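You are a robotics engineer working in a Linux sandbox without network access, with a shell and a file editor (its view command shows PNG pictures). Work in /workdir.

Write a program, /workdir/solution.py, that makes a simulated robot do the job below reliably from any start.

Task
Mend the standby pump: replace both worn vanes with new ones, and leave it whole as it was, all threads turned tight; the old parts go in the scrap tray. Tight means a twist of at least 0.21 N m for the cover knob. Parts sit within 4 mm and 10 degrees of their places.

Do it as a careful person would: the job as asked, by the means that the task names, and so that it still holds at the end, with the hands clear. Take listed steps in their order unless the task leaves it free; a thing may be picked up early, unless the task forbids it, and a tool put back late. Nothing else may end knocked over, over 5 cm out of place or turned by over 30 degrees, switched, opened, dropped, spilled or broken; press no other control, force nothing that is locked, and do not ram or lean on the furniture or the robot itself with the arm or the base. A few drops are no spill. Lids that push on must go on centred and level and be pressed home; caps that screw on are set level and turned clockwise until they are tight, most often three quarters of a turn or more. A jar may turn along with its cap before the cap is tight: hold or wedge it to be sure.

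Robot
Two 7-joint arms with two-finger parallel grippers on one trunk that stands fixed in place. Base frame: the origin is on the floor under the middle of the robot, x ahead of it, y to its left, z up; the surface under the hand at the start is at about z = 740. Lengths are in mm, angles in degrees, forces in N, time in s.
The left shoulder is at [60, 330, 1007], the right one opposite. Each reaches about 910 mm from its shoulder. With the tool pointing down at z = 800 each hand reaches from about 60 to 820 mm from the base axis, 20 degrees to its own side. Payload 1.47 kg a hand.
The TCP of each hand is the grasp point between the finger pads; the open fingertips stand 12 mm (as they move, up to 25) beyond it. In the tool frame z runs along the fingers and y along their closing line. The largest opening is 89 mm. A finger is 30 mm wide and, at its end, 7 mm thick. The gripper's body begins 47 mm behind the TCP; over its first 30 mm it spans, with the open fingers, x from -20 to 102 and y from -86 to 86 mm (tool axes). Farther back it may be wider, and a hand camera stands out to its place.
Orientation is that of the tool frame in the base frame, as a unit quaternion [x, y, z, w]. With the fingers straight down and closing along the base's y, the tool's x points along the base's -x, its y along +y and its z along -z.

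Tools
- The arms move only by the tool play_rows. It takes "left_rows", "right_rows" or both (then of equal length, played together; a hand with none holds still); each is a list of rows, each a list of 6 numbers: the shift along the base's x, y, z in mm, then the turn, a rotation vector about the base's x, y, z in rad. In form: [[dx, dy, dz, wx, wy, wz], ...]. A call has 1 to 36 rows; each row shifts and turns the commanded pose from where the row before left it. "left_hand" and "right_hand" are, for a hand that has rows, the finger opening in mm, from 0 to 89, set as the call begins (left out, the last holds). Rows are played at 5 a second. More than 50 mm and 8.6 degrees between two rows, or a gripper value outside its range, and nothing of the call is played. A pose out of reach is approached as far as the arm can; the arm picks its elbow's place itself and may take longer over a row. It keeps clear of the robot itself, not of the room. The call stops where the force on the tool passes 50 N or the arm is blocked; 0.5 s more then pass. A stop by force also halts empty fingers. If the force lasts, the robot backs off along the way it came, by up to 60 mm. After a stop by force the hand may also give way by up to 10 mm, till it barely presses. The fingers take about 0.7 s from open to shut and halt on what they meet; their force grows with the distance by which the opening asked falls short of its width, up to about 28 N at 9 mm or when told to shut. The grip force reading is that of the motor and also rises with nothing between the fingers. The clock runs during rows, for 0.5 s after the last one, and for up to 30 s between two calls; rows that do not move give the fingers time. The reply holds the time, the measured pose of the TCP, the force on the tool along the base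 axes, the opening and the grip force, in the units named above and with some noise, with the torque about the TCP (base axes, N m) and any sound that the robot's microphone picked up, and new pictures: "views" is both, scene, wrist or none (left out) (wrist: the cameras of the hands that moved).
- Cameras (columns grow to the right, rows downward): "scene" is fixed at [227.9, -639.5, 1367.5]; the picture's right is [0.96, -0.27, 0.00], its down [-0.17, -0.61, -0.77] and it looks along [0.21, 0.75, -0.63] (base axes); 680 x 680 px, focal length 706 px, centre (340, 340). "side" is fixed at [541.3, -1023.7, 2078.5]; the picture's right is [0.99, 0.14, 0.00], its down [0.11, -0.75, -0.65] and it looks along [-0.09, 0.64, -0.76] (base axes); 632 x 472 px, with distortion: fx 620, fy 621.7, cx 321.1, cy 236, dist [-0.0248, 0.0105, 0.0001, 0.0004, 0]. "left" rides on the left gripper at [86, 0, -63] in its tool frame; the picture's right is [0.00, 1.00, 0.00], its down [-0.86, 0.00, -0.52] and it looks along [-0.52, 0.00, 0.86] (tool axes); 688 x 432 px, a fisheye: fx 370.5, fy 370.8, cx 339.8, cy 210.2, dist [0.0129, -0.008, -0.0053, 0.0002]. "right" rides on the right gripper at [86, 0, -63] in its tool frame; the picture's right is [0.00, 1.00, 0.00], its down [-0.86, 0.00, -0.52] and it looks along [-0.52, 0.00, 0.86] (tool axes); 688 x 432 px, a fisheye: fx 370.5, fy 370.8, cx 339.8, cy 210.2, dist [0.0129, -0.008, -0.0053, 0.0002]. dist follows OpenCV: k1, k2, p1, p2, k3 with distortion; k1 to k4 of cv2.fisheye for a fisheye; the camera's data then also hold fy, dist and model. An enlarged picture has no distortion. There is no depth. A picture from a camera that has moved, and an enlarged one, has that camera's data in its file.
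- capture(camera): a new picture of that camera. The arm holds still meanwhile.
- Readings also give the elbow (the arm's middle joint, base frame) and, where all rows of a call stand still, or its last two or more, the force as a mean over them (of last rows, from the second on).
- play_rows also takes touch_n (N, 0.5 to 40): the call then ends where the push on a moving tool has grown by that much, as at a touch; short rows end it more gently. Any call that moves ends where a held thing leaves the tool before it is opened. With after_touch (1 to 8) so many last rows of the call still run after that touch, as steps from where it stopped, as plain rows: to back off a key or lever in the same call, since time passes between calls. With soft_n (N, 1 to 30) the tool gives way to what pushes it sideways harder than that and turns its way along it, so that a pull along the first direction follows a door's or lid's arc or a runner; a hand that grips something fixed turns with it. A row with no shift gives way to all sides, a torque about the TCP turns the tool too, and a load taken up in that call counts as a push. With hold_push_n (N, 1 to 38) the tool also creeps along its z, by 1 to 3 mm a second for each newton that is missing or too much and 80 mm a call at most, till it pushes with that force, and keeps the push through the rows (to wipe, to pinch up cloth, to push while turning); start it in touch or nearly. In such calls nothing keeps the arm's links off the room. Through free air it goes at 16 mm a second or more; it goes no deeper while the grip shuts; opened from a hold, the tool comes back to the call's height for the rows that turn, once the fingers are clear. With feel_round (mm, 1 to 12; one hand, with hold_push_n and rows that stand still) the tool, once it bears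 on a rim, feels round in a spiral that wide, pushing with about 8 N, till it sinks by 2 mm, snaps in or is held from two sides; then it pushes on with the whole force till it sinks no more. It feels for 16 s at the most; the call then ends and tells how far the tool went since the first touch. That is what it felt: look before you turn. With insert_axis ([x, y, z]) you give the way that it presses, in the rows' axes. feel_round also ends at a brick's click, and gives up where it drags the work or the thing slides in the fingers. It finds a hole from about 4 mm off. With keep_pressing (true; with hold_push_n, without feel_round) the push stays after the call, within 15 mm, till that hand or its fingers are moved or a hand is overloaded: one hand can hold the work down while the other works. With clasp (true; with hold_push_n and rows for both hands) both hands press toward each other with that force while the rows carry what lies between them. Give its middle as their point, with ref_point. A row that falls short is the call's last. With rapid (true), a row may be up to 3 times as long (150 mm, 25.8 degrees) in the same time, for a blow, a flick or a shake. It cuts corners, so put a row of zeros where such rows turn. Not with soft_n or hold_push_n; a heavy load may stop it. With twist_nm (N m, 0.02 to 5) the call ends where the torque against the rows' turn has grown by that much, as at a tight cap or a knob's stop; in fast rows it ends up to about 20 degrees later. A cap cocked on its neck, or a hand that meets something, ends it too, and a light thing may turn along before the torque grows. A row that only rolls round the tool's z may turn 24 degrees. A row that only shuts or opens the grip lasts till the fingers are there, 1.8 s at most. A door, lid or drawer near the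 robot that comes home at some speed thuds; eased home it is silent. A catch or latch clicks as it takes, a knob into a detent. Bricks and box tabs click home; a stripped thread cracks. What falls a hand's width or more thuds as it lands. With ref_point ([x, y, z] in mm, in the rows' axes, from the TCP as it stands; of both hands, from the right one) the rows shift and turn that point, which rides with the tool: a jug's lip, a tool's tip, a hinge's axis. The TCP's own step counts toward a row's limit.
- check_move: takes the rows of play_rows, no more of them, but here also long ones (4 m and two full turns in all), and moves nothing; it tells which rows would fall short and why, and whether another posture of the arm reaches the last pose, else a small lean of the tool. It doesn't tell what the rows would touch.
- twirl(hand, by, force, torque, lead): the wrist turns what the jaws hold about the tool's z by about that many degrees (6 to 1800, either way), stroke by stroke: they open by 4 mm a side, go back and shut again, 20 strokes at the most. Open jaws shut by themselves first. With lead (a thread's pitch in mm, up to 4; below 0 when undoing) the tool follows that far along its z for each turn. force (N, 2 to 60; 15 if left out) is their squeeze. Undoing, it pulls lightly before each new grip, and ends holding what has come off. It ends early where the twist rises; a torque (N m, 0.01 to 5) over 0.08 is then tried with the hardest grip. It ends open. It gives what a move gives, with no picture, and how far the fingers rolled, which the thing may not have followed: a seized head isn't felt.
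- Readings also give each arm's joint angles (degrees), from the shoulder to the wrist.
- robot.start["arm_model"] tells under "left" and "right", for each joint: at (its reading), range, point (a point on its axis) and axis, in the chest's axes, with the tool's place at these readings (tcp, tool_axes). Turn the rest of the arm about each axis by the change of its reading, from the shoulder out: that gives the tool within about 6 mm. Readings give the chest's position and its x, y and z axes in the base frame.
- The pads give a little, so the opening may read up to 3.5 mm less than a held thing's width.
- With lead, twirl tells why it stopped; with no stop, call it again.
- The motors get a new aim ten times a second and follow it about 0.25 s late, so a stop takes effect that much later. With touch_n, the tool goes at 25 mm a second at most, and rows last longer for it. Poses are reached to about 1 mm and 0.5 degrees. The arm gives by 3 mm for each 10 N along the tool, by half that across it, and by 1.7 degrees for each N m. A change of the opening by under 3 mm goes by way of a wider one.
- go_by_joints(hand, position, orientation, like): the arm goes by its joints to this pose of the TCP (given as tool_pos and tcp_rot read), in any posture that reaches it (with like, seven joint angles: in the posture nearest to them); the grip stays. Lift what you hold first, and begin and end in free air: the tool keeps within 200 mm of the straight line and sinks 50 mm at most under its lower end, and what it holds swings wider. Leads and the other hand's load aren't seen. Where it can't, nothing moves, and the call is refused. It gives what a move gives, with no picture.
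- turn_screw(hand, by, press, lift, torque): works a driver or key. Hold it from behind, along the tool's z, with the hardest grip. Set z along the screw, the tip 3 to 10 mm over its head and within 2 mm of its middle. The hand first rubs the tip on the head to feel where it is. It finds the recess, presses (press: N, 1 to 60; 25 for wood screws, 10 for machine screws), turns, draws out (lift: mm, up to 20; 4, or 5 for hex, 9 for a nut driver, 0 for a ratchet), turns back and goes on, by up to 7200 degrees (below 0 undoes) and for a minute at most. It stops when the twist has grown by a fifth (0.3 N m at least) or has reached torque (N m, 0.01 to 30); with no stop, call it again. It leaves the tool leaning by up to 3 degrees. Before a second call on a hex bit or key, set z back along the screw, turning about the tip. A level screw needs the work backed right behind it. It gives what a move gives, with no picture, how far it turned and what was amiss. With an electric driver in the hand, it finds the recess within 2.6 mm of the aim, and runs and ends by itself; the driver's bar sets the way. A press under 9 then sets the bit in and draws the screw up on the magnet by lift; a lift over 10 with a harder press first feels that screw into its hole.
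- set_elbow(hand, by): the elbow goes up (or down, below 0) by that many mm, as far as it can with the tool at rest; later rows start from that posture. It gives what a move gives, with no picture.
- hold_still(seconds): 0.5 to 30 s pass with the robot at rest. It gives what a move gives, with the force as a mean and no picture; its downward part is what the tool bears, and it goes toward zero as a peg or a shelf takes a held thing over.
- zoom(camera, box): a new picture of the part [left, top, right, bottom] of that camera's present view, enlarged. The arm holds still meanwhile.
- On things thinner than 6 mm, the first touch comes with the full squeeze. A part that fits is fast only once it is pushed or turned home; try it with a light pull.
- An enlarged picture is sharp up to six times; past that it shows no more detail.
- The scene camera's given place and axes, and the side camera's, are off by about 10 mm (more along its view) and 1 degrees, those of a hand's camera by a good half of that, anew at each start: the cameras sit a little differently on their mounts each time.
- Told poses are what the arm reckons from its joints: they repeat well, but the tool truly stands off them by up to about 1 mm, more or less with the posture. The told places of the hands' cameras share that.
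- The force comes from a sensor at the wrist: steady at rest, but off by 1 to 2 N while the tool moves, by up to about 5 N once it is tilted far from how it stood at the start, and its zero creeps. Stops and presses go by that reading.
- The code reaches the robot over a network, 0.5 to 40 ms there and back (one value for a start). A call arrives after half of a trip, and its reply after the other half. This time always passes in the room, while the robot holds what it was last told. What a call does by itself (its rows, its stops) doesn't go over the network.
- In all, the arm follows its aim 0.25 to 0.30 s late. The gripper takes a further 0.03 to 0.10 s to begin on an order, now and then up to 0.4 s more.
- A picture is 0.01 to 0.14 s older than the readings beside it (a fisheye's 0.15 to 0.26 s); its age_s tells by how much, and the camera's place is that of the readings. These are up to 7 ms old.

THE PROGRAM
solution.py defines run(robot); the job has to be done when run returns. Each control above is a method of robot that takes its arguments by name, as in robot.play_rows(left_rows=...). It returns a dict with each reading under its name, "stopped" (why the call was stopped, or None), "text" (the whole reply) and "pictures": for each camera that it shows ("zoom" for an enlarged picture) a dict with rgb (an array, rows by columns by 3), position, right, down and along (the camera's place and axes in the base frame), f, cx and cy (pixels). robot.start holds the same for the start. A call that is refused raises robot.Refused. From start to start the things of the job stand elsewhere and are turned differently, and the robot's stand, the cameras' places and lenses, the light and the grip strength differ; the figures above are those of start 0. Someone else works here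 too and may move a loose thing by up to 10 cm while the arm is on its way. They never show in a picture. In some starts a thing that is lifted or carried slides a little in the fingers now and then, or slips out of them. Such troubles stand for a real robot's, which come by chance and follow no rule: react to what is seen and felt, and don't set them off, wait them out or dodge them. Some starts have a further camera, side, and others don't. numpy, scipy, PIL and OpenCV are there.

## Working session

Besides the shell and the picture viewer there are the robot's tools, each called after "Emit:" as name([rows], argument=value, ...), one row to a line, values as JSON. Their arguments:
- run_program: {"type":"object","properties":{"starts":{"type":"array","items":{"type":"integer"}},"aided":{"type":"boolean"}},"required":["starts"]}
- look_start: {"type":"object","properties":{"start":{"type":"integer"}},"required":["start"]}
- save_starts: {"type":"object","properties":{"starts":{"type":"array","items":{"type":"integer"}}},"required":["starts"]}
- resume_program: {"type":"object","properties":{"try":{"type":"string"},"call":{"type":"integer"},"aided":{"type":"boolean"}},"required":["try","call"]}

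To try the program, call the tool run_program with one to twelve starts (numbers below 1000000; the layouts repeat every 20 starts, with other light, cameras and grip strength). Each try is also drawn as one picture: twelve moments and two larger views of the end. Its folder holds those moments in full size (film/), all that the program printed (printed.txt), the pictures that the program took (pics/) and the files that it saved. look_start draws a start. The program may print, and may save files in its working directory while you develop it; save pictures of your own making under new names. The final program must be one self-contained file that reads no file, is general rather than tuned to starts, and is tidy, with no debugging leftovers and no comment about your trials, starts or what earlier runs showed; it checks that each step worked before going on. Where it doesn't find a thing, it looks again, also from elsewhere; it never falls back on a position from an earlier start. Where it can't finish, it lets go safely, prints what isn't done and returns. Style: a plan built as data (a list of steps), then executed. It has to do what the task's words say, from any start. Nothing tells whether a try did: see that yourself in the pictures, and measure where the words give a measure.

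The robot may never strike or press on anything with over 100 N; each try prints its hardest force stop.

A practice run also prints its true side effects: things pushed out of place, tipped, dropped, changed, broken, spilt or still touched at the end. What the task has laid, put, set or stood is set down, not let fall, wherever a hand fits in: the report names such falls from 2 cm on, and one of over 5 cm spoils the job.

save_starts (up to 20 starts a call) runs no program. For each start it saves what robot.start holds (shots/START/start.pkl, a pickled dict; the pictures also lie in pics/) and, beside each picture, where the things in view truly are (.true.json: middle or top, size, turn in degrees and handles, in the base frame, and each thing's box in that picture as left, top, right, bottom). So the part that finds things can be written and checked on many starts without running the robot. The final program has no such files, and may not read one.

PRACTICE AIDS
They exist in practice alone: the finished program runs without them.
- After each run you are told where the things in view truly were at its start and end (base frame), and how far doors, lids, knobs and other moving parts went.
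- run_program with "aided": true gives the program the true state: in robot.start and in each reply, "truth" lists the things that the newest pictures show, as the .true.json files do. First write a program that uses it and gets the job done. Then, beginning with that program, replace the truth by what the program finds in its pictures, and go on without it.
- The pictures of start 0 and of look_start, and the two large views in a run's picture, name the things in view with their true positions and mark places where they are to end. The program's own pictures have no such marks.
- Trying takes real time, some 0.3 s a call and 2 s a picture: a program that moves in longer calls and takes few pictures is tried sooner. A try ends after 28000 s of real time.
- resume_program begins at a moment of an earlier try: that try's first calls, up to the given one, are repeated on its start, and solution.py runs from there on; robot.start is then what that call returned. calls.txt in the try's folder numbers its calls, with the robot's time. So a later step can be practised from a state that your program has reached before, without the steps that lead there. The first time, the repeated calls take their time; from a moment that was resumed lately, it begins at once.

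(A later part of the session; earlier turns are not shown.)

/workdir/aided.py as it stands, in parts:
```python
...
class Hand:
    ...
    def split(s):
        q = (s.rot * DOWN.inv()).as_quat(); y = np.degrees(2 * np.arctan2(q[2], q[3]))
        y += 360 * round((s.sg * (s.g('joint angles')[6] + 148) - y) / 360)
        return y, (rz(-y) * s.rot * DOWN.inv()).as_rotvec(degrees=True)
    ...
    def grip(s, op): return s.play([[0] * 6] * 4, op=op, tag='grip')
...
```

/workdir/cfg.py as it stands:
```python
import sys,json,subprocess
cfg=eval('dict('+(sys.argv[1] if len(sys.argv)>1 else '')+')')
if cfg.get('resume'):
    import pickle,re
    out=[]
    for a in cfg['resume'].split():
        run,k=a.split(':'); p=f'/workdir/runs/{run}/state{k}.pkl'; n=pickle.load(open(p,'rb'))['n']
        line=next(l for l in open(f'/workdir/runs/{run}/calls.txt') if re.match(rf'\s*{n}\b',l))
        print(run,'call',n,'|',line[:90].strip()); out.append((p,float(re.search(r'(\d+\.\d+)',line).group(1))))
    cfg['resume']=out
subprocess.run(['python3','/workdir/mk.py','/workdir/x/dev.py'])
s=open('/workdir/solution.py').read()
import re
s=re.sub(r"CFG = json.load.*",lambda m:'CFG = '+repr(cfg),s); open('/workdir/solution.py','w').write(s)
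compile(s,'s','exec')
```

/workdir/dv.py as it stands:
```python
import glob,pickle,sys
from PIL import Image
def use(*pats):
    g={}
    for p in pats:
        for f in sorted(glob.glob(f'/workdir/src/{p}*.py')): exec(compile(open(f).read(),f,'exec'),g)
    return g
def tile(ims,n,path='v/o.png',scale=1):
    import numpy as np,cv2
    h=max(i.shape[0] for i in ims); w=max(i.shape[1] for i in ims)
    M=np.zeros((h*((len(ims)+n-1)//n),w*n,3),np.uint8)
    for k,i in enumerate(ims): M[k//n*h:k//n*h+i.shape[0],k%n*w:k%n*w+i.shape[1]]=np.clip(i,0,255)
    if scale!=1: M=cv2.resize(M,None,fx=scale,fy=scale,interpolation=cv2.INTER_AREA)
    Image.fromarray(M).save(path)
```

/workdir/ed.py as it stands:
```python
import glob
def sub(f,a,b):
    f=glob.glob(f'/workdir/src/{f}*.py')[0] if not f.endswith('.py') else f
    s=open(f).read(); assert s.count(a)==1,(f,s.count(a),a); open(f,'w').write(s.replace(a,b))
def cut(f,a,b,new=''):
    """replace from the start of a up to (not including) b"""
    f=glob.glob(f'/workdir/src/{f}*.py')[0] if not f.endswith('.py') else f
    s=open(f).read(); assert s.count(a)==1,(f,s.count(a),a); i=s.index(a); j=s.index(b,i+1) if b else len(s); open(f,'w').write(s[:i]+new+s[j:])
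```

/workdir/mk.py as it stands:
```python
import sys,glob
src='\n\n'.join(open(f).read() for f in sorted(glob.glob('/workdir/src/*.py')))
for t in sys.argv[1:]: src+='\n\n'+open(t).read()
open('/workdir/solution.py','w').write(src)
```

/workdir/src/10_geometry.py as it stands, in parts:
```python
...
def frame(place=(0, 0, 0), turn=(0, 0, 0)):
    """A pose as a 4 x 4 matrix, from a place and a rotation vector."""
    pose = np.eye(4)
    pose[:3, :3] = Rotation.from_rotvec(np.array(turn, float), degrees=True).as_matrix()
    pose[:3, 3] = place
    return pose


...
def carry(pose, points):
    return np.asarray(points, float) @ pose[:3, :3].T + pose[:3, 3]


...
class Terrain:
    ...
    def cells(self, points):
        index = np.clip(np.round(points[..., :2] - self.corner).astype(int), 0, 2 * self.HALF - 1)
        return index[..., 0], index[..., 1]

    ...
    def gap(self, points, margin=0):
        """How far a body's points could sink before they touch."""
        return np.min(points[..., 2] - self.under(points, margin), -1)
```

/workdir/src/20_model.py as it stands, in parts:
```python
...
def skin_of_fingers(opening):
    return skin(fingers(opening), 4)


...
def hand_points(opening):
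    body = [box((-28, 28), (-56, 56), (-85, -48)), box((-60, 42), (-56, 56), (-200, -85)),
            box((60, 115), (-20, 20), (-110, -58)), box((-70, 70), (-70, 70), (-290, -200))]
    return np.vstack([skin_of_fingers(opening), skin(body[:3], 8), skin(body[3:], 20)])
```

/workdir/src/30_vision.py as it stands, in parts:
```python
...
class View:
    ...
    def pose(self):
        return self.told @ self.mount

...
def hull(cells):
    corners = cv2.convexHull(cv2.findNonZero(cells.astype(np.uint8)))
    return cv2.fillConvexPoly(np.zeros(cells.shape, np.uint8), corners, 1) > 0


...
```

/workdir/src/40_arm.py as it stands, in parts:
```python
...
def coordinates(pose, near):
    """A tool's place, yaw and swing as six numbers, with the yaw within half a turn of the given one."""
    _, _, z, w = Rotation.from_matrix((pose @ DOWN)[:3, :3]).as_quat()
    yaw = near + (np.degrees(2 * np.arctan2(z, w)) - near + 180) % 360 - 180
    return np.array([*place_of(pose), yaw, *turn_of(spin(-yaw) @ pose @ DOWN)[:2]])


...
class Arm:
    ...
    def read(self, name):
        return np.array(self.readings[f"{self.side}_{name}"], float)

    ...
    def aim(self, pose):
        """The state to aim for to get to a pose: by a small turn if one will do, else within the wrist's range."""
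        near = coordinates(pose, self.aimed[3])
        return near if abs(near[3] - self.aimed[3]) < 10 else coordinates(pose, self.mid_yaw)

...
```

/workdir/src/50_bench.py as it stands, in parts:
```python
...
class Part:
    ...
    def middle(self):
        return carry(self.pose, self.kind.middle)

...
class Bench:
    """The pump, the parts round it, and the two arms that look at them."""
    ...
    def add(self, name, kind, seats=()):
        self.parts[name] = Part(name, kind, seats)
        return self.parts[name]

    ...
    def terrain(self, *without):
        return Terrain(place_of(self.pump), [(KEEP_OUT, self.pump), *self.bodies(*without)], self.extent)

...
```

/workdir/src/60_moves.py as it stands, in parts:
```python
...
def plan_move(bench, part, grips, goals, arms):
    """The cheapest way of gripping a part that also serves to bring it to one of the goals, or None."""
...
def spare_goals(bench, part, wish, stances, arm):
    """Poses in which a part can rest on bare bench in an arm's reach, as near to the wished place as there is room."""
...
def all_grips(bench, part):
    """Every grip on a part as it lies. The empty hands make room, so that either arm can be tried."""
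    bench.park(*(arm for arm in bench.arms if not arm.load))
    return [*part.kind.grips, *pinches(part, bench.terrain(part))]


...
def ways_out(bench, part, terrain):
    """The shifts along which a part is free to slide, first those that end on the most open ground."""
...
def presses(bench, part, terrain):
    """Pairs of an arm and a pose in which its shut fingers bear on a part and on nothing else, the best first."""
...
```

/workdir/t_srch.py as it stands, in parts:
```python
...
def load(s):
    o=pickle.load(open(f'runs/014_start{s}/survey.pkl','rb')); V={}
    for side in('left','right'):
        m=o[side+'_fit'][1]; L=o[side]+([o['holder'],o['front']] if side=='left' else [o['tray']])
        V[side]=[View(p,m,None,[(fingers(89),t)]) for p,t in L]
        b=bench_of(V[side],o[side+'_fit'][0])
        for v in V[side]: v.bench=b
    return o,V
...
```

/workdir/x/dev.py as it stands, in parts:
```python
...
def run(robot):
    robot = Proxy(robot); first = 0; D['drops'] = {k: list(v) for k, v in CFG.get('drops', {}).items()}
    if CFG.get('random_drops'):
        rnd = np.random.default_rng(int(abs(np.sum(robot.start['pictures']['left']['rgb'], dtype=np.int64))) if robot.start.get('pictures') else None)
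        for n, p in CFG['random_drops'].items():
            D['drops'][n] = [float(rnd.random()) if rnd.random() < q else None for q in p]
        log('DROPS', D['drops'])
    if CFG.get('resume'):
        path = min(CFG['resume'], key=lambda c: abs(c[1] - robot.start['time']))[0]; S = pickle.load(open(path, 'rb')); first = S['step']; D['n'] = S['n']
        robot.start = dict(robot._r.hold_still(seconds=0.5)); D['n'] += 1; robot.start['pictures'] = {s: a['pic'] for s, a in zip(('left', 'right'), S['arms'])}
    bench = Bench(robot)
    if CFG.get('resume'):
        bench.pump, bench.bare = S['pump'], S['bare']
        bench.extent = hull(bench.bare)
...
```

```bash
cd /workdir; cat > t_drag.py <<'E'
from dv import *
import sys,time
G=use('00','10','2','30','40','50','60','70'); globals().update(G)
np.set_printoptions(precision=1,suppress=True,linewidth=200)
class Rob:
    class Refused(Exception): pass
    def __init__(s): s.start=pickle.load(open('shots/0/start.pkl','rb'))
    def check_move(s,**k): return dict(text='every row is in reach')
def mkbench(run,i):
    f=pickle.load(open(f'runs/{run}/fit{i}.pkl','rb'))
    b=Bench(Rob()); S=pickle.load(open(sorted(glob.glob(f'runs/{run}/state*.pkl'))[-1],'rb')); b.pump=S['pump']; b.bare=S['bare']; b.extent=hull(b.bare)
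    for k,(n,p) in enumerate(f['bodies']):
        if n!='PUMP': q=b.add(f'b{k}',G[n],[p])
    part=b.add('it',G[f['kind']],[f['pose']])
    for a in b.arms: a.home=a.place
    return b,part
if __name__=='__main__':
  ims=[]
  for a in sys.argv[1:]:
    run,i=a.split(':'); b,part=mkbench(run,int(i)); T=b.terrain(part)
    t=time.time(); ws=ways_out(b,part,T); t1=time.time(); ps=presses(b,part,T); t2=time.time()
    print(a,part.middle,len(ws),len(ps),'%.1f %.1f'%(t1-t,t2-t1),ws[:3])
    ways = ((shift, arm, pose) for shift, (arm, pose) in itertools.product(ws, ps[:300])
            if all(T.gap(carry(frame(share * shift) @ pose, hand_points(0)), 2) > 1 for share in np.linspace(1, 0.1, 8)))
    w=next(ways,None); print(time.time()-t2, w and (w[0],w[1].side,coordinates(w[2],0)))
    t=time.time(); gs=all_grips(b,part); print(len(gs),'grips',time.time()-t)
    here=np.array([*part.middle[:2], b.pump[2, 3]])
    m=plan_move(b,part,gs,spare_goals(b,part,here,part.kind.stances,b.left),b.arms); print('regrasp',m and (m.arm.side,m.grip.width,m.grip.cost,m.arm.aim(part.pose@m.grip.pose)),time.time()-t)
    H=np.clip((b.terrain().heights-740)*3+40,0,255).astype(np.uint8); im=cv2.cvtColor(H,cv2.COLOR_GRAY2RGB)
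    r,c=T.cells(part.points); im[r,c]=(255,0,0)
    if w:
        r,c=T.cells(part.points+w[0]); im[r,c]=(0,255,0)
        tp=carry(w[2],skin_of_fingers(0)); r,c=T.cells(tp[tp[:,2]<tp[:,2].min()+6]); im[r,c]=(0,120,255)
    r,c=T.cells(part.middle); ims.append(cv2.resize(im[r-110:r+110,c-110:c+110][::-1,::-1],None,fx=2,fy=2,interpolation=cv2.INTER_NEAREST))
  tile(ims,3)
E
grep -n "polish\|TROUBLE" runs/024_start8/log.txt | tail -12 | cut -c1-200; python3 t_drag.py 024_start3:106 024_start19:37
```

```text
226:   polish [54] WORN_VANE sup 0.77 at [400.5  24.4 795.3] tilt 7.0 yaw 133.2 | err [ 2.5 -2.6  0.3] true tilt 0 yaw 135.0 (0.2s)
230:   polish [55] WORN_VANE sup 0.79 at [399.7  25.2 794.9] tilt 3.9 yaw 133.5 | err [ 1.7 -1.8 -0.1] true tilt 0 yaw 135.0 (0.2s)
231:   polish [56] WORN_VANE sup 0.60 at [405.9  15.7 797.2] tilt 56.0 yaw -37.0 | err [  7.9 -11.3   2.2] true tilt 0 yaw 135.0 (0.1s)
232:   polish [57] WORN_VANE sup 0.78 at [402.9  25.2 795.7] tilt 6.3 yaw -45.2 | err [ 4.9 -1.8  0.7] true tilt 0 yaw 135.0 (0.1s)
243:TROUBLE the fingers missed the first worn vane
247:   polish [59] WORN_VANE sup 0.77 at [401.7  25.1 795.4] tilt 5.6 yaw 133.9 | err [ 3.7 -1.9  0.4] true tilt 0 yaw 135.0 (0.2s)
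251:   polish [60] WORN_VANE sup 0.82 at [399.7  25.4 794.8] tilt 3.7 yaw 133.8 | err [ 1.7 -1.6 -0.2] true tilt 0 yaw 135.0 (0.2s)
252:   polish [61] WORN_VANE sup 0.83 at [399.6  25.3 794.8] tilt 176.1 yaw 133.7 | err [ 1.6 -1.7 -0.2] true tilt 0 yaw 135.0 (0.2s)
253:   polish [62] WORN_VANE sup 0.83 at [399.7  25.4 794.8] tilt 3.7 yaw 133.7 | err [ 1.7 -1.6 -0.2] true tilt 0 yaw 135.0 (0.1s)
254:   polish [63] WORN_VANE sup 0.79 at [399.6  25.3 794.8] tilt 3.9 yaw -46.2 | err [ 1.6 -1.7 -0.2] true tilt 0 yaw 135.0 (0.1s)
255:   polish [64] WORN_VANE sup 0.48 at [407.   20.1 796.4] tilt 180.0 yaw -47.7 | err [ 9.  -6.9  1.4] true tilt 0 yaw 135.0 (0.1s)
266:TROUBLE the fingers missed the first worn vane
024_start3:106 [456.  197.3 742.4] 11 775 0.0 0.7 [array([ -0., -20.,   0.]), array([ -0., -35.,   0.]), array([ -0., -50.,   0.])]
0.0029485225677490234 (array([ -0., -20.,   0.]), 'left', array([456. , 197.3, 769.3, 150. ,   0. ,  -0. ]))
22 grips 0.21884799003601074
regrasp None 0.5603344440460205
024_start19:37 [ 445.2 -201.7  761.2] 62 1810 0.0 0.6 [array([ 12.9, -48.3,   0. ]), array([-25. , -43.3,   0. ]), array([ 32.5, -56.3,   0. ])]
0.0018939971923828125 (array([ 12.9, -48.3,   0. ]), 'right', array([ 445.2, -201.7,  808.1, -150. ,    0. ,   -0. ]))
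26 grips 0.2633833885192871
regrasp None 0.6119129657745361
```

View /workdir/v/o.png

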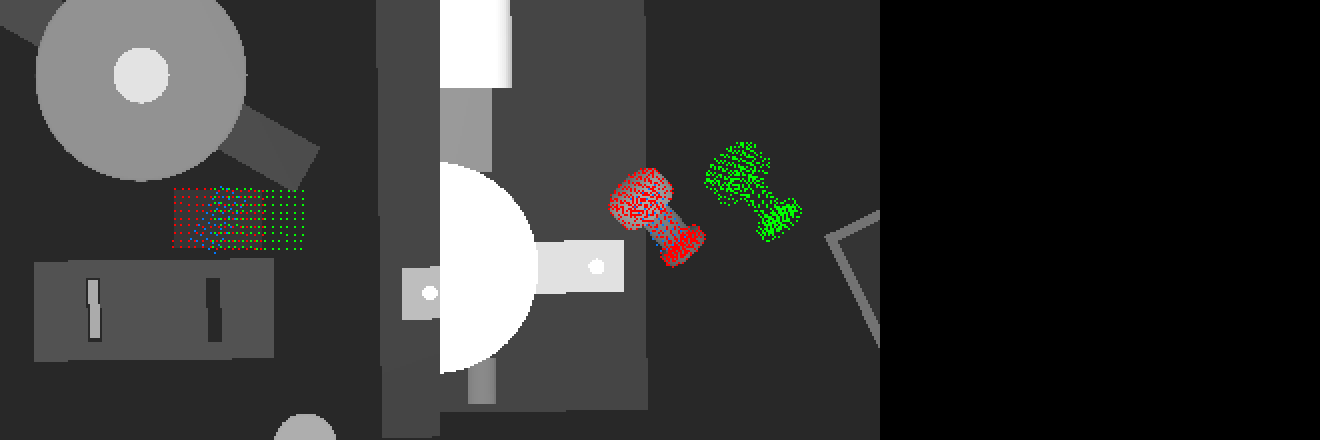

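```bash
cd /workdir; python3 - <<'E'
from ed import *
sub('x/dev.py',"float(rnd.random()) if","float(rnd.random()) ** 1.7 if")
E
python3 cfg.py "tries=8,random_drops={'left knob':[.25,.25],'right knob':[.25,.25],'cover':[.2,.15],'first worn vane':[.5],'second worn vane':[.4],'first new vane':[.5],'second new vane':[.5]}"
```

```text
(no output)
```

Emit:
run_program(starts=[10,13,15,16,17,18,20,27], aided=true)

```text
start 10: the program ran to its end; ended at 1615 s after 576 calls; force stops 0; side effects: none; picture: runs/025_start10/film.png
truly, at the start (base frame, mm): pump cover middle [420.0, 10.0, 821.0], turned -90.0 degrees; carbon vane middle [410.0, 260.0, 762.0], turned 0.0 degrees; carbon vane middle [410.0, 200.0, 762.0], turned 0.0 degrees; cover knob middle [420.0, 92.0, 824.0], turned -90.0 degrees; cover knob middle [420.0, -72.0, 824.0], turned -90.0 degrees; scrap tray top [460.0, -261.0, 744.0], turned -111.0 degrees; scrap tray middle [460.0, -261.0, 752.0], turned -111.0 degrees; tin middle [480.0, -415.0, 749.0], turned -81.0 degrees; loupe middle [390.0, -425.0, 749.0], turned -90.0 degrees; tin middle [300.0, -420.0, 749.0], turned -115.0 degrees; leaflet middle [755.0, 44.0, 873.0], turned -86.0 degrees
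truly, at the end (base frame, mm): pump cover middle [421.0, 10.0, 821.0], turned -90.0 degrees; carbon vane middle [398.0, 27.0, 795.0], turned 135.0 degrees; carbon vane middle [442.0, 28.0, 795.0], turned -134.0 degrees; cover knob middle [420.0, 92.0, 824.0], turned 163.0 degrees; cover knob middle [420.0, -72.0, 824.0], turned 24.0 degrees; worn vane middle [469.0, -237.0, 746.0], turned 69.0 degrees; worn vane middle [453.0, -284.0, 746.0], turned -111.0 degrees; scrap tray top [461.0, -262.0, 744.0], turned -111.0 degrees; tin middle [300.0, -420.0, 749.0], turned -115.0 degrees; loupe middle [390.0, -425.0, 749.0], turned -90.0 degrees; tin middle [480.0, -415.0, 749.0], turned -81.0 degrees; scrap tray middle [461.0, -262.0, 752.0], turned -111.0 degrees
done

start 13: the program ran to its end; ended at 1501 s after 485 calls; force stops 0; side effects: none; picture: runs/025_start13/film.png
truly, at the start (base frame, mm): pump cover middle [420.0, 10.0, 821.0], turned -90.0 degrees; carbon vane middle [410.0, 260.0, 762.0], turned 0.0 degrees; carbon vane middle [410.0, 200.0, 762.0], turned 0.0 degrees; cover knob middle [420.0, 92.0, 824.0], turned -90.0 degrees; cover knob middle [420.0, -72.0, 824.0], turned -90.0 degrees; scrap tray top [328.0, -215.0, 744.0], turned -89.0 degrees; scrap tray middle [328.0, -215.0, 752.0], turned -89.0 degrees; leaflet middle [738.0, 108.0, 873.0], turned -83.0 degrees
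truly, at the end (base frame, mm): pump cover middle [420.0, 9.0, 821.0], turned -91.0 degrees; carbon vane middle [397.0, 27.0, 795.0], turned 136.0 degrees; carbon vane middle [442.0, 27.0, 795.0], turned 46.0 degrees; cover knob middle [420.0, 92.0, 824.0], turned 160.0 degrees; cover knob middle [420.0, -72.0, 824.0], turned 124.0 degrees; worn vane middle [327.0, -191.0, 746.0], turned 91.0 degrees; worn vane middle [331.0, -240.0, 746.0], turned 91.0 degrees; scrap tray top [328.0, -216.0, 744.0], turned -89.0 degrees; tin middle [300.0, -420.0, 749.0], turned -115.0 degrees; loupe middle [390.0, -425.0, 749.0], turned -90.0 degrees; tin middle [480.0, -415.0, 749.0], turned -81.0 degrees
done

start 15: the program ran to its end; ended at 1763 s after 643 calls; force stops 0; side effects: none; picture: runs/025_start15/film.png
truly, at the start (base frame, mm): pump cover middle [420.0, 10.0, 821.0], turned -90.0 degrees; carbon vane middle [410.0, 260.0, 762.0], turned 0.0 degrees; carbon vane middle [410.0, 200.0, 762.0], turned 0.0 degrees; cover knob middle [420.0, 92.0, 824.0], turned -90.0 degrees; cover knob middle [420.0, -72.0, 824.0], turned -90.0 degrees; scrap tray top [333.0, -216.0, 744.0], turned -71.0 degrees; scrap tray middle [333.0, -216.0, 752.0], turned -71.0 degrees
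truly, at the end (base frame, mm): pump cover middle [420.0, 10.0, 821.0], turned -90.0 degrees; carbon vane middle [398.0, 27.0, 795.0], turned -45.0 degrees; carbon vane middle [442.0, 27.0, 795.0], turned 45.0 degrees; cover knob middle [420.0, 92.0, 824.0], turned 160.0 degrees; cover knob middle [420.0, -72.0, 824.0], turned 20.0 degrees; worn vane middle [328.0, -193.0, 746.0], turned 110.0 degrees; worn vane middle [341.0, -239.0, 746.0], turned -71.0 degrees; scrap tray top [333.0, -217.0, 744.0], turned -71.0 degrees; tin middle [300.0, -420.0, 749.0], turned -115.0 degrees; loupe middle [390.0, -425.0, 749.0], turned -90.0 degrees; tin middle [480.0, -415.0, 749.0], turned -81.0 degrees; scrap tray middle [333.0, -217.0, 752.0], turned -71.0 degrees
done

start 16: the program ran to its end; ended at 1557 s after 536 calls; force stops 0; side effects: none; picture: runs/025_start16/film.png
truly, at the start (base frame, mm): pump cover middle [420.0, 60.0, 821.0], turned -90.0 degrees; carbon vane middle [410.0, 310.0, 762.0], turned 0.0 degrees; carbon vane middle [410.0, 250.0, 762.0], turned 0.0 degrees; cover knob middle [420.0, 142.0, 824.0], turned -90.0 degrees; cover knob middle [420.0, -22.0, 824.0], turned -90.0 degrees; scrap tray top [476.0, -207.0, 744.0], turned -110.0 degrees; scrap tray middle [476.0, -207.0, 752.0], turned -110.0 degrees; leaflet middle [743.0, 42.0, 873.0], turned -93.0 degrees; tin middle [480.0, -365.0, 749.0], turned -81.0 degrees; loupe middle [390.0, -375.0, 749.0], turned -90.0 degrees; tin middle [300.0, -370.0, 749.0], turned -115.0 degrees
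truly, at the end (base frame, mm): pump cover middle [421.0, 60.0, 821.0], turned -90.0 degrees; carbon vane middle [397.0, 77.0, 795.0], turned 135.0 degrees; carbon vane middle [442.0, 77.0, 795.0], turned 45.0 degrees; cover knob middle [420.0, 142.0, 824.0], turned -129.0 degrees; cover knob middle [420.0, -22.0, 824.0], turned -105.0 degrees; worn vane middle [481.0, -182.0, 746.0], turned 71.0 degrees; worn vane middle [468.0, -230.0, 746.0], turned -109.0 degrees; scrap tray top [477.0, -207.0, 744.0], turned -110.0 degrees; tin middle [300.0, -370.0, 749.0], turned -115.0 degrees; loupe middle [390.0, -375.0, 749.0], turned -90.0 degrees; tin middle [480.0, -365.0, 749.0], turned -81.0 degrees; scrap tray middle [477.0, -207.0, 752.0], turned -110.0 degrees
done

start 17: the program ran to its end; ended at 1478 s after 486 calls; force stops 0; side effects: none; picture: runs/025_start17/film.png
truly, at the start (base frame, mm): pump cover middle [420.0, 10.0, 821.0], turned -90.0 degrees; carbon vane middle [410.0, 260.0, 762.0], turned 0.0 degrees; carbon vane middle [410.0, 200.0, 762.0], turned 0.0 degrees; cover knob middle [420.0, 92.0, 824.0], turned -90.0 degrees; cover knob middle [420.0, -72.0, 824.0], turned -90.0 degrees; scrap tray top [441.0, -212.0, 744.0], turned -48.0 degrees; scrap tray middle [441.0, -212.0, 752.0], turned -48.0 degrees; tin middle [480.0, -415.0, 749.0], turned -81.0 degrees; loupe middle [390.0, -425.0, 749.0], turned -90.0 degrees; tin middle [300.0, -420.0, 749.0], turned -115.0 degrees
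truly, at the end (base frame, mm): pump cover middle [420.0, 10.0, 821.0], turned -90.0 degrees; carbon vane middle [397.0, 27.0, 795.0], turned 137.0 degrees; carbon vane middle [441.0, 27.0, 795.0], turned -134.0 degrees; cover knob middle [420.0, 92.0, 824.0], turned -111.0 degrees; cover knob middle [420.0, -72.0, 824.0], turned 159.0 degrees; worn vane middle [462.0, -227.0, 746.0], turned 134.0 degrees; worn vane middle [427.0, -190.0, 746.0], turned 133.0 degrees; scrap tray top [442.0, -212.0, 744.0], turned -48.0 degrees; tin middle [300.0, -420.0, 749.0], turned -115.0 degrees; loupe middle [390.0, -425.0, 749.0], turned -90.0 degrees; tin middle [480.0, -415.0, 749.0], turned -81.0 degrees; scrap tray middle [442.0, -212.0, 752.0], turned -48.0 degrees
done

start 18: the program ran to its end; ended at 1601 s after 565 calls; force stops 0; side effects: none; picture: runs/025_start18/film.png
truly, at the start (base frame, mm): pump cover middle [420.0, 10.0, 821.0], turned -90.0 degrees; carbon vane middle [410.0, 260.0, 762.0], turned 0.0 degrees; carbon vane middle [410.0, 200.0, 762.0], turned 0.0 degrees; cover knob middle [420.0, 92.0, 824.0], turned -90.0 degrees; cover knob middle [420.0, -72.0, 824.0], turned -90.0 degrees; scrap tray top [474.0, -275.0, 744.0], turned -84.0 degrees; scrap tray middle [474.0, -275.0, 752.0], turned -84.0 degrees
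truly, at the end (base frame, mm): pump cover middle [420.0, 11.0, 821.0], turned -90.0 degrees; carbon vane middle [398.0, 28.0, 795.0], turned 135.0 degrees; carbon vane middle [443.0, 27.0, 795.0], turned 45.0 degrees; cover knob middle [420.0, 92.0, 824.0], turned 11.0 degrees; cover knob middle [420.0, -72.0, 824.0], turned -102.0 degrees; worn vane middle [473.0, -252.0, 746.0], turned 97.0 degrees; worn vane middle [472.0, -301.0, 746.0], turned 97.0 degrees; scrap tray top [476.0, -277.0, 744.0], turned -84.0 degrees; tin middle [300.0, -420.0, 749.0], turned -115.0 degrees; loupe middle [390.0, -425.0, 749.0], turned -90.0 degrees; tin middle [480.0, -415.0, 749.0], turned -81.0 degrees
done

start 20: the program ran to its end; ended at 1573 s after 540 calls; force stops 0; side effects: none; picture: runs/025_start20/film.png
truly, at the start (base frame, mm): pump cover middle [420.0, 10.0, 821.0], turned -90.0 degrees; carbon vane middle [410.0, 260.0, 762.0], turned 0.0 degrees; carbon vane middle [410.0, 200.0, 762.0], turned 0.0 degrees; cover knob middle [420.0, 92.0, 824.0], turned -90.0 degrees; cover knob middle [420.0, -72.0, 824.0], turned -90.0 degrees; scrap tray top [296.0, -188.0, 744.0], turned -92.0 degrees; scrap tray middle [296.0, -188.0, 752.0], turned -92.0 degrees; leaflet middle [734.0, -36.0, 873.0], turned -90.0 degrees; tin middle [480.0, -415.0, 749.0], turned -81.0 degrees; loupe middle [390.0, -425.0, 749.0], turned -90.0 degrees
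truly, at the end (base frame, mm): pump cover middle [420.0, 10.0, 821.0], turned -90.0 degrees; carbon vane middle [398.0, 27.0, 795.0], turned 135.0 degrees; carbon vane middle [442.0, 27.0, 795.0], turned 45.0 degrees; cover knob middle [420.0, 92.0, 824.0], turned 161.0 degrees; cover knob middle [420.0, -72.0, 824.0], turned 138.0 degrees; worn vane middle [302.0, -162.0, 746.0], turned 89.0 degrees; worn vane middle [293.0, -212.0, 746.0], turned 87.0 degrees; scrap tray top [296.0, -188.0, 744.0], turned -92.0 degrees; tin middle [300.0, -420.0, 749.0], turned -115.0 degrees; loupe middle [390.0, -425.0, 749.0], turned -90.0 degrees; tin middle [480.0, -415.0, 749.0], turned -81.0 degrees; scrap tray middle [296.0, -188.0, 752.0], turned -92.0 degrees
done

start 27: the program ran to its end; ended at 1466 s after 460 calls; force stops 0; side effects: none; picture: runs/025_start27/film.png
truly, at the start (base frame, mm): pump cover middle [420.0, -40.0, 821.0], turned -90.0 degrees; carbon vane middle [410.0, 210.0, 762.0], turned 0.0 degrees; carbon vane middle [410.0, 150.0, 762.0], turned 0.0 degrees; cover knob middle [420.0, 42.0, 824.0], turned -90.0 degrees; cover knob middle [420.0, -122.0, 824.0], turned -90.0 degrees; scrap tray top [527.0, -305.0, 744.0], turned -118.0 degrees; scrap tray middle [527.0, -305.0, 752.0], turned -118.0 degrees; leaflet middle [760.0, -28.0, 873.0], turned -88.0 degrees
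truly, at the end (base frame, mm): pump cover middle [421.0, -41.0, 821.0], turned -90.0 degrees; carbon vane middle [398.0, -23.0, 795.0], turned 135.0 degrees; carbon vane middle [443.0, -23.0, 795.0], turned 45.0 degrees; cover knob middle [420.0, 42.0, 824.0], turned 133.0 degrees; cover knob middle [420.0, -122.0, 824.0], turned 118.0 degrees; worn vane middle [517.0, -327.0, 746.0], turned 61.0 degrees; worn vane middle [536.0, -280.0, 746.0], turned 62.0 degrees; scrap tray top [528.0, -305.0, 744.0], turned -118.0 degrees; tin middle [300.0, -470.0, 749.0], turned -115.0 degrees; loupe middle [390.0, -475.0, 749.0], turned -90.0 degrees; tin middle [480.0, -465.0, 749.0], turned -81.0 degrees
done
```

```bash
cd /workdir; for r in runs/025_*; do echo "== $r"; grep -E "DELIB|TROUBLE|DRAG|DONE|FAILED|REFUSED|left the tool" $r/log.txt | cut -c1-150; done
```

```text
== runs/025_start10
   DELIBERATE DROP first new vane 0.292274922688052
TROUBLE the first new vane slipped out of the left hand (real 1052s)
   DELIBERATE DROP right knob 0.3892045430445255
TROUBLE the right knob slipped out of the right hand (real 1656s)
TROUBLE the right knob is not where it was (real 1801s)
DONE 2258.7424926757812
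== runs/025_start13
   DELIBERATE DROP first worn vane 0.723137181126364
TROUBLE the first worn vane slipped out of the left hand (real 890s)
   DRAG first worn vane at [ 383.2 -120.8  742.4] tilt 90.0 yaw 58.9 | err [ 0.2 -0.8  0.4] true tilt 90 yaw 58.0
   DRAG -> True at [ 334.9 -107.9  742.4] tilt 90.0 yaw 58.9 | err [-17.1  12.1   0.4] true tilt 90 yaw 39.0 (21.7s)
   DRAG first worn vane at [ 352.1 -120.7  742.4] tilt 90.0 yaw 38.9 | err [ 0.1 -0.7  0.4] true tilt 90 yaw 39.0
   DRAG -> True at [ 303.8 -107.8  742.4] tilt 90.0 yaw 38.9 | err [-2.2  0.2  0.4] true tilt 90 yaw 39.0 (19.4s)
DONE 2121.0894157886505
== runs/025_start15
   DELIBERATE DROP second worn vane 0.5248651653774274
TROUBLE the second worn vane slipped out of the left hand (real 926s)
   DELIBERATE DROP first new vane 0.8911831477761181
TROUBLE the first new vane slipped out of the left hand (real 1091s)
   DELIBERATE DROP second new vane 0.19623518501547846
TROUBLE the second new vane slipped out of the left hand (real 1239s)
   DELIBERATE DROP left knob 0.33737756784020195
TROUBLE the left knob slipped out of the left hand (real 1502s)
   DELIBERATE DROP right knob 0.8192087751019805
TROUBLE the right knob slipped out of the right hand (real 1891s)
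DONE 2484.719418287277
== runs/025_start16
   DELIBERATE DROP left knob 0.47715697584581
TROUBLE the left knob slipped out of the left hand (real 483s)
   DELIBERATE DROP left knob 0.2989135457102045
TROUBLE the left knob slipped out of the left hand (real 564s)
   DELIBERATE DROP first new vane 0.24594269798674548
TROUBLE the first new vane slipped out of the left hand (real 1222s)
   DELIBERATE DROP second new vane 0.001563420586441793
TROUBLE the second new vane slipped out of the left hand (real 1459s)
DONE 2281.348844766617
== runs/025_start17
   DELIBERATE DROP first new vane 0.20948657758667324
TROUBLE the first new vane slipped out of the left hand (real 1107s)
   DRAG first new vane at [442.8 140.1 742.1] tilt 90.0 yaw 52.9 | err [0.8 0.1 0.1] true tilt 90 yaw 52.0
   DRAG -> True at [460.3 170.4 742.1] tilt 90.0 yaw 52.9 | err [-0.7  1.4  0.1] true tilt 90 yaw 53.0 (19.1s)
DONE 2160.856208086014
== runs/025_start18
   DELIBERATE DROP left knob 0.632223219704138
TROUBLE the left knob slipped out of the left hand (real 513s)
   DELIBERATE DROP first worn vane 0.7085537504460593
TROUBLE the first worn vane slipped out of the left hand (real 1004s)
   DELIBERATE DROP cover 0.1442434746466616
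TROUBLE the cover slipped out of the left hand (real 1481s)
TROUBLE the right knob is not where it was (real 1905s)
   DELIBERATE DROP right knob 0.13341525430086312
TROUBLE the right knob slipped out of the right hand (real 1988s)
DONE 2392.604479789734
== runs/025_start20
   DELIBERATE DROP first new vane 0.36123248903856314
TROUBLE the first new vane slipped out of the left hand (real 1053s)
   DELIBERATE DROP second new vane 0.37485370419446906
TROUBLE the second new vane slipped out of the left hand (real 1376s)
DONE 2228.7301020622253
== runs/025_start27
   DELIBERATE DROP first worn vane 0.7298710086548164
TROUBLE the first worn vane slipped out of the left hand (real 943s)
DONE 2113.5229399204254
```

View /workdir/runs/025_start15/film.png

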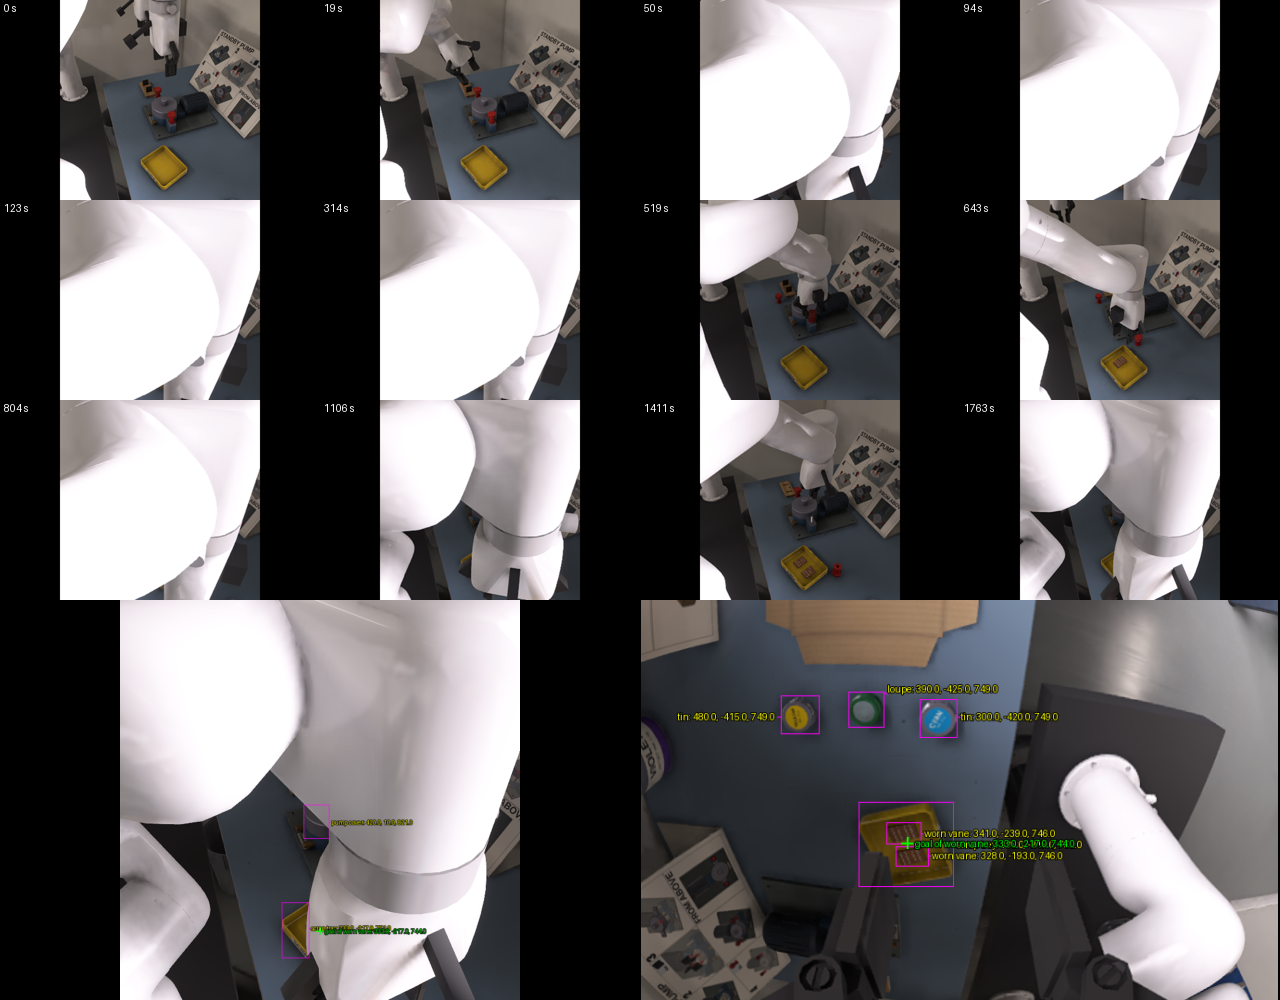

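```bash
cd /workdir; ls start0/pics; python3 - <<'E'
import json
for n in ('000_left','000_scene'):
    try:
        print(open(f'shots/0/pics/{n}.true.json').read()[:2500])
    except Exception as e: print(e)
E
ls shots/0 shots/0/pics; ls runs/025_start15 | grep -v pkl; ls runs/025_start15/pics | head -30; tail -5 runs/025_start15/calls.txt | cut -c1-200
```

```text
000_left.json
000_left.png
000_right.json
000_right.png
000_scene.json
000_scene.png
000_side.json
000_side.png
{"time_s": 0.0, "things": [{"name": "pump cover", "centre": [420.0, 10.0, 821.0], "size": [192.0, 106.0, 62.0], "yaw": -90.0, "tilt": 0, "foot_top_z": [790.0, 852.0], "box": [86, 48, 269, 174]}, {"name": "carbon vane", "centre": [410.0, 260.0, 762.0], "size": [29.0, 5.0, 44.0], "yaw": 0.0, "tilt": 0, "foot_top_z": [740.0, 784.0], "box": [416, 71, 433, 107]}, {"name": "carbon vane", "centre": [410.0, 200.0, 762.0], "size": [29.0, 5.0, 44.0], "yaw": 0.0, "tilt": 0, "foot_top_z": [740.0, 784.0], "box": [360, 70, 369, 105]}, {"name": "cover knob", "centre": [420.0, 92.0, 824.0], "size": [32.0, 31.0, 44.0], "yaw": -90.0, "tilt": 0, "foot_top_z": [802.0, 846.0], "handles": [[420.0, 92.0, 840.0]], "box": [217, 93, 261, 139]}, {"name": "cover knob", "centre": [420.0, -72.0, 824.0], "size": [32.0, 31.0, 44.0], "yaw": -90.0, "tilt": 0, "foot_top_z": [802.0, 846.0], "handles": [[420.0, -72.0, 840.0]], "box": [66, 105, 113, 149]}, {"name": "scrap tray", "top": [296.0, -188.0, 744.0], "size": [120.0, 100.0], "yaw": -91.0}, {"name": "scrap tray", "centre": [296.0, -188.0, 752.0], "size": [130.0, 110.0, 25.0], "yaw": -91.0, "tilt": 0, "foot_top_z": [740.0, 765.0], "box": [-22, -50, 112, 88]}, {"name": "leaflet", "centre": [734.0, -35.0, 873.0], "size": [420.0, 193.0, 265.0], "yaw": -90.0, "tilt": 0, "foot_top_z":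 [740.0, 1005.0], "box": [8, 242, 338, 492]}, {"name": "loupe", "centre": [390.0, -425.0, 749.0], "size": [40.0, 40.0, 19.0], "yaw": -90.0, "tilt": 0, "foot_top_z": [740.0, 759.0], "box": [-47, 98, -23, 132]}, {"name": "tin", "centre": [300.0, -420.0, 749.0], "size": [43.0, 43.0, 19.0], "yaw": -115.0, "tilt": 0, "foot_top_z": [740.0, 759.0], "box": [-59, 39, -27, 85]}]}
{"time_s": 0.0, "things": [{"name": "pump cover", "centre": [420.0, 10.0, 821.0], "size": [192.0, 106.0, 62.0], "yaw": -90.0, "tilt": 0, "foot_top_z": [790.0, 852.0], "box": [297, 295, 383, 400]}, {"name": "carbon vane", "centre": [410.0, 260.0, 762.0], "size": [29.0, 5.0, 44.0], "yaw": 0.0, "tilt": 0, "foot_top_z": [740.0, 784.0], "box": [279, 248, 298, 269]}, {"name": "carbon vane", "centre": [410.0, 200.0, 762.0], "size": [29.0, 5.0, 44.0], "yaw": 0.0, "tilt": 0, "foot_top_z": [740.0, 784.0], "box": [287, 269, 308, 291]}, {"name": "cover knob", "centre": [420.0, 92.0, 824.0], "size": [32.0, 31.0, 44.0], "yaw": -90.0, "tilt": 0, "foot_top_z": [802.0, 846.0], "handles": [[420.0, 92.0, 840.0]], "box": [310, 269, 334, 306]}, {"name": "cover knob", "centre": [420.0, -72.0, 824.0], "size": [32.0, 31.0, 44.0], "yaw": -90.0, "tilt": 0, "foot_top_z": [802.0, 846.0], "handles": [[420.0, -72.0, 840.0]], "box": [345, 346, 374, 390]}, {"name": "scrap tray", "top": [296.0, -188.0, 744.0], "size": [120.0, 100.0], "yaw": -91.0}, {"name": "scrap tray", "centre": [296.0, -188.0, 752.0], "size": [130.0, 110.0, 25.0], "yaw": -91.0, "tilt": 0, "foot_top_z": [740.0, 765.0], "box": [219, 451, 343, 581]}, {"name": "leaflet", "centre": [734.0, -35.0, 873.0], "size": [420.0, 193.0, 265.0], "yaw": -90.0, "tilt": 0, "foot_top_z": [740.0, 1005.0], "box": [447, 100, 680, 488]}, {"name": "loupe", "centre": [390.0, -425.0, 749.0], "size":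 [40.0, 40.0, 19.0], "yaw": -90.0, "tilt": 0, "foot_top_z": [740.0, 759.0]}, {"name": "tin", "centre": [300.0, -420.0, 749.0], "size": [43.0, 43.0, 19.0], "yaw": -115.0, "tilt": 0, "foot_top_z": [740.0, 759.0]}]}
shots/0:
pics
start.pkl

shots/0/pics:
000_left.json
000_left.png
000_left.true.json
000_right.json
000_right.png
000_right.true.json
000_scene.json
000_scene.png
000_scene.true.json
000_side.json
000_side.png
000_side.true.json
calls.txt
film
film.png
log.txt
pics
printed.txt
solution.py
000_left.json
000_left.png
000_right.json
000_right.png
000_scene.json
000_scene.png
000_side.json
000_side.png
001_scene.json
001_scene.png
002_right.json
002_right.png
003_left.json
003_left.png
004_side.json
004_side.png
008_right.json
008_right.png
010_right.json
010_right.png
013_right.json
013_right.png
015_right.json
015_right.png
018_right.json
018_right.png
020_right.json
020_right.png
024_left.json
024_left.png
639 1751.8 s zoom
640 1751.8 s check_move
641 1755.7 s play_rows
642 1755.8 s zoom
643 1762.5 s play_rows
```

View /workdir/start0/pics/000_scene.png

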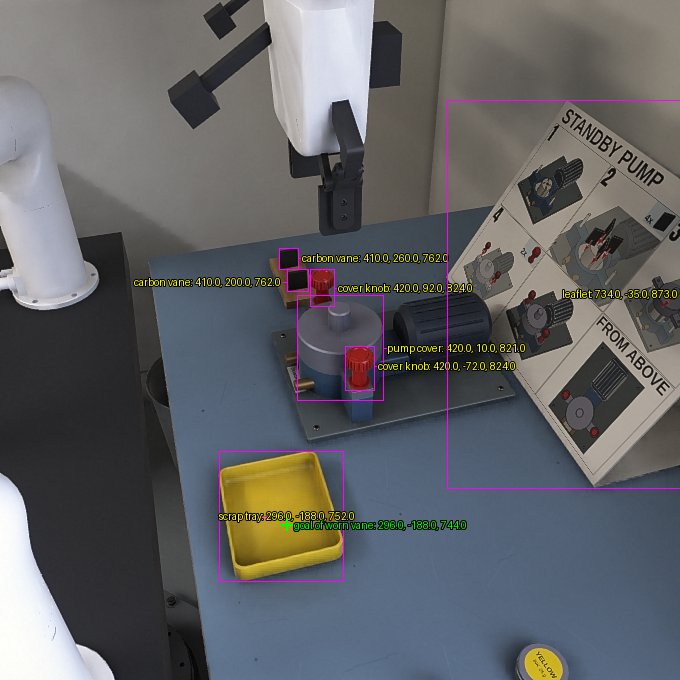

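```bash
cd /workdir; cp -r src src_bak4; python3 mk.py; cp solution.py fallback_025.py
```

```text
(no output)
```

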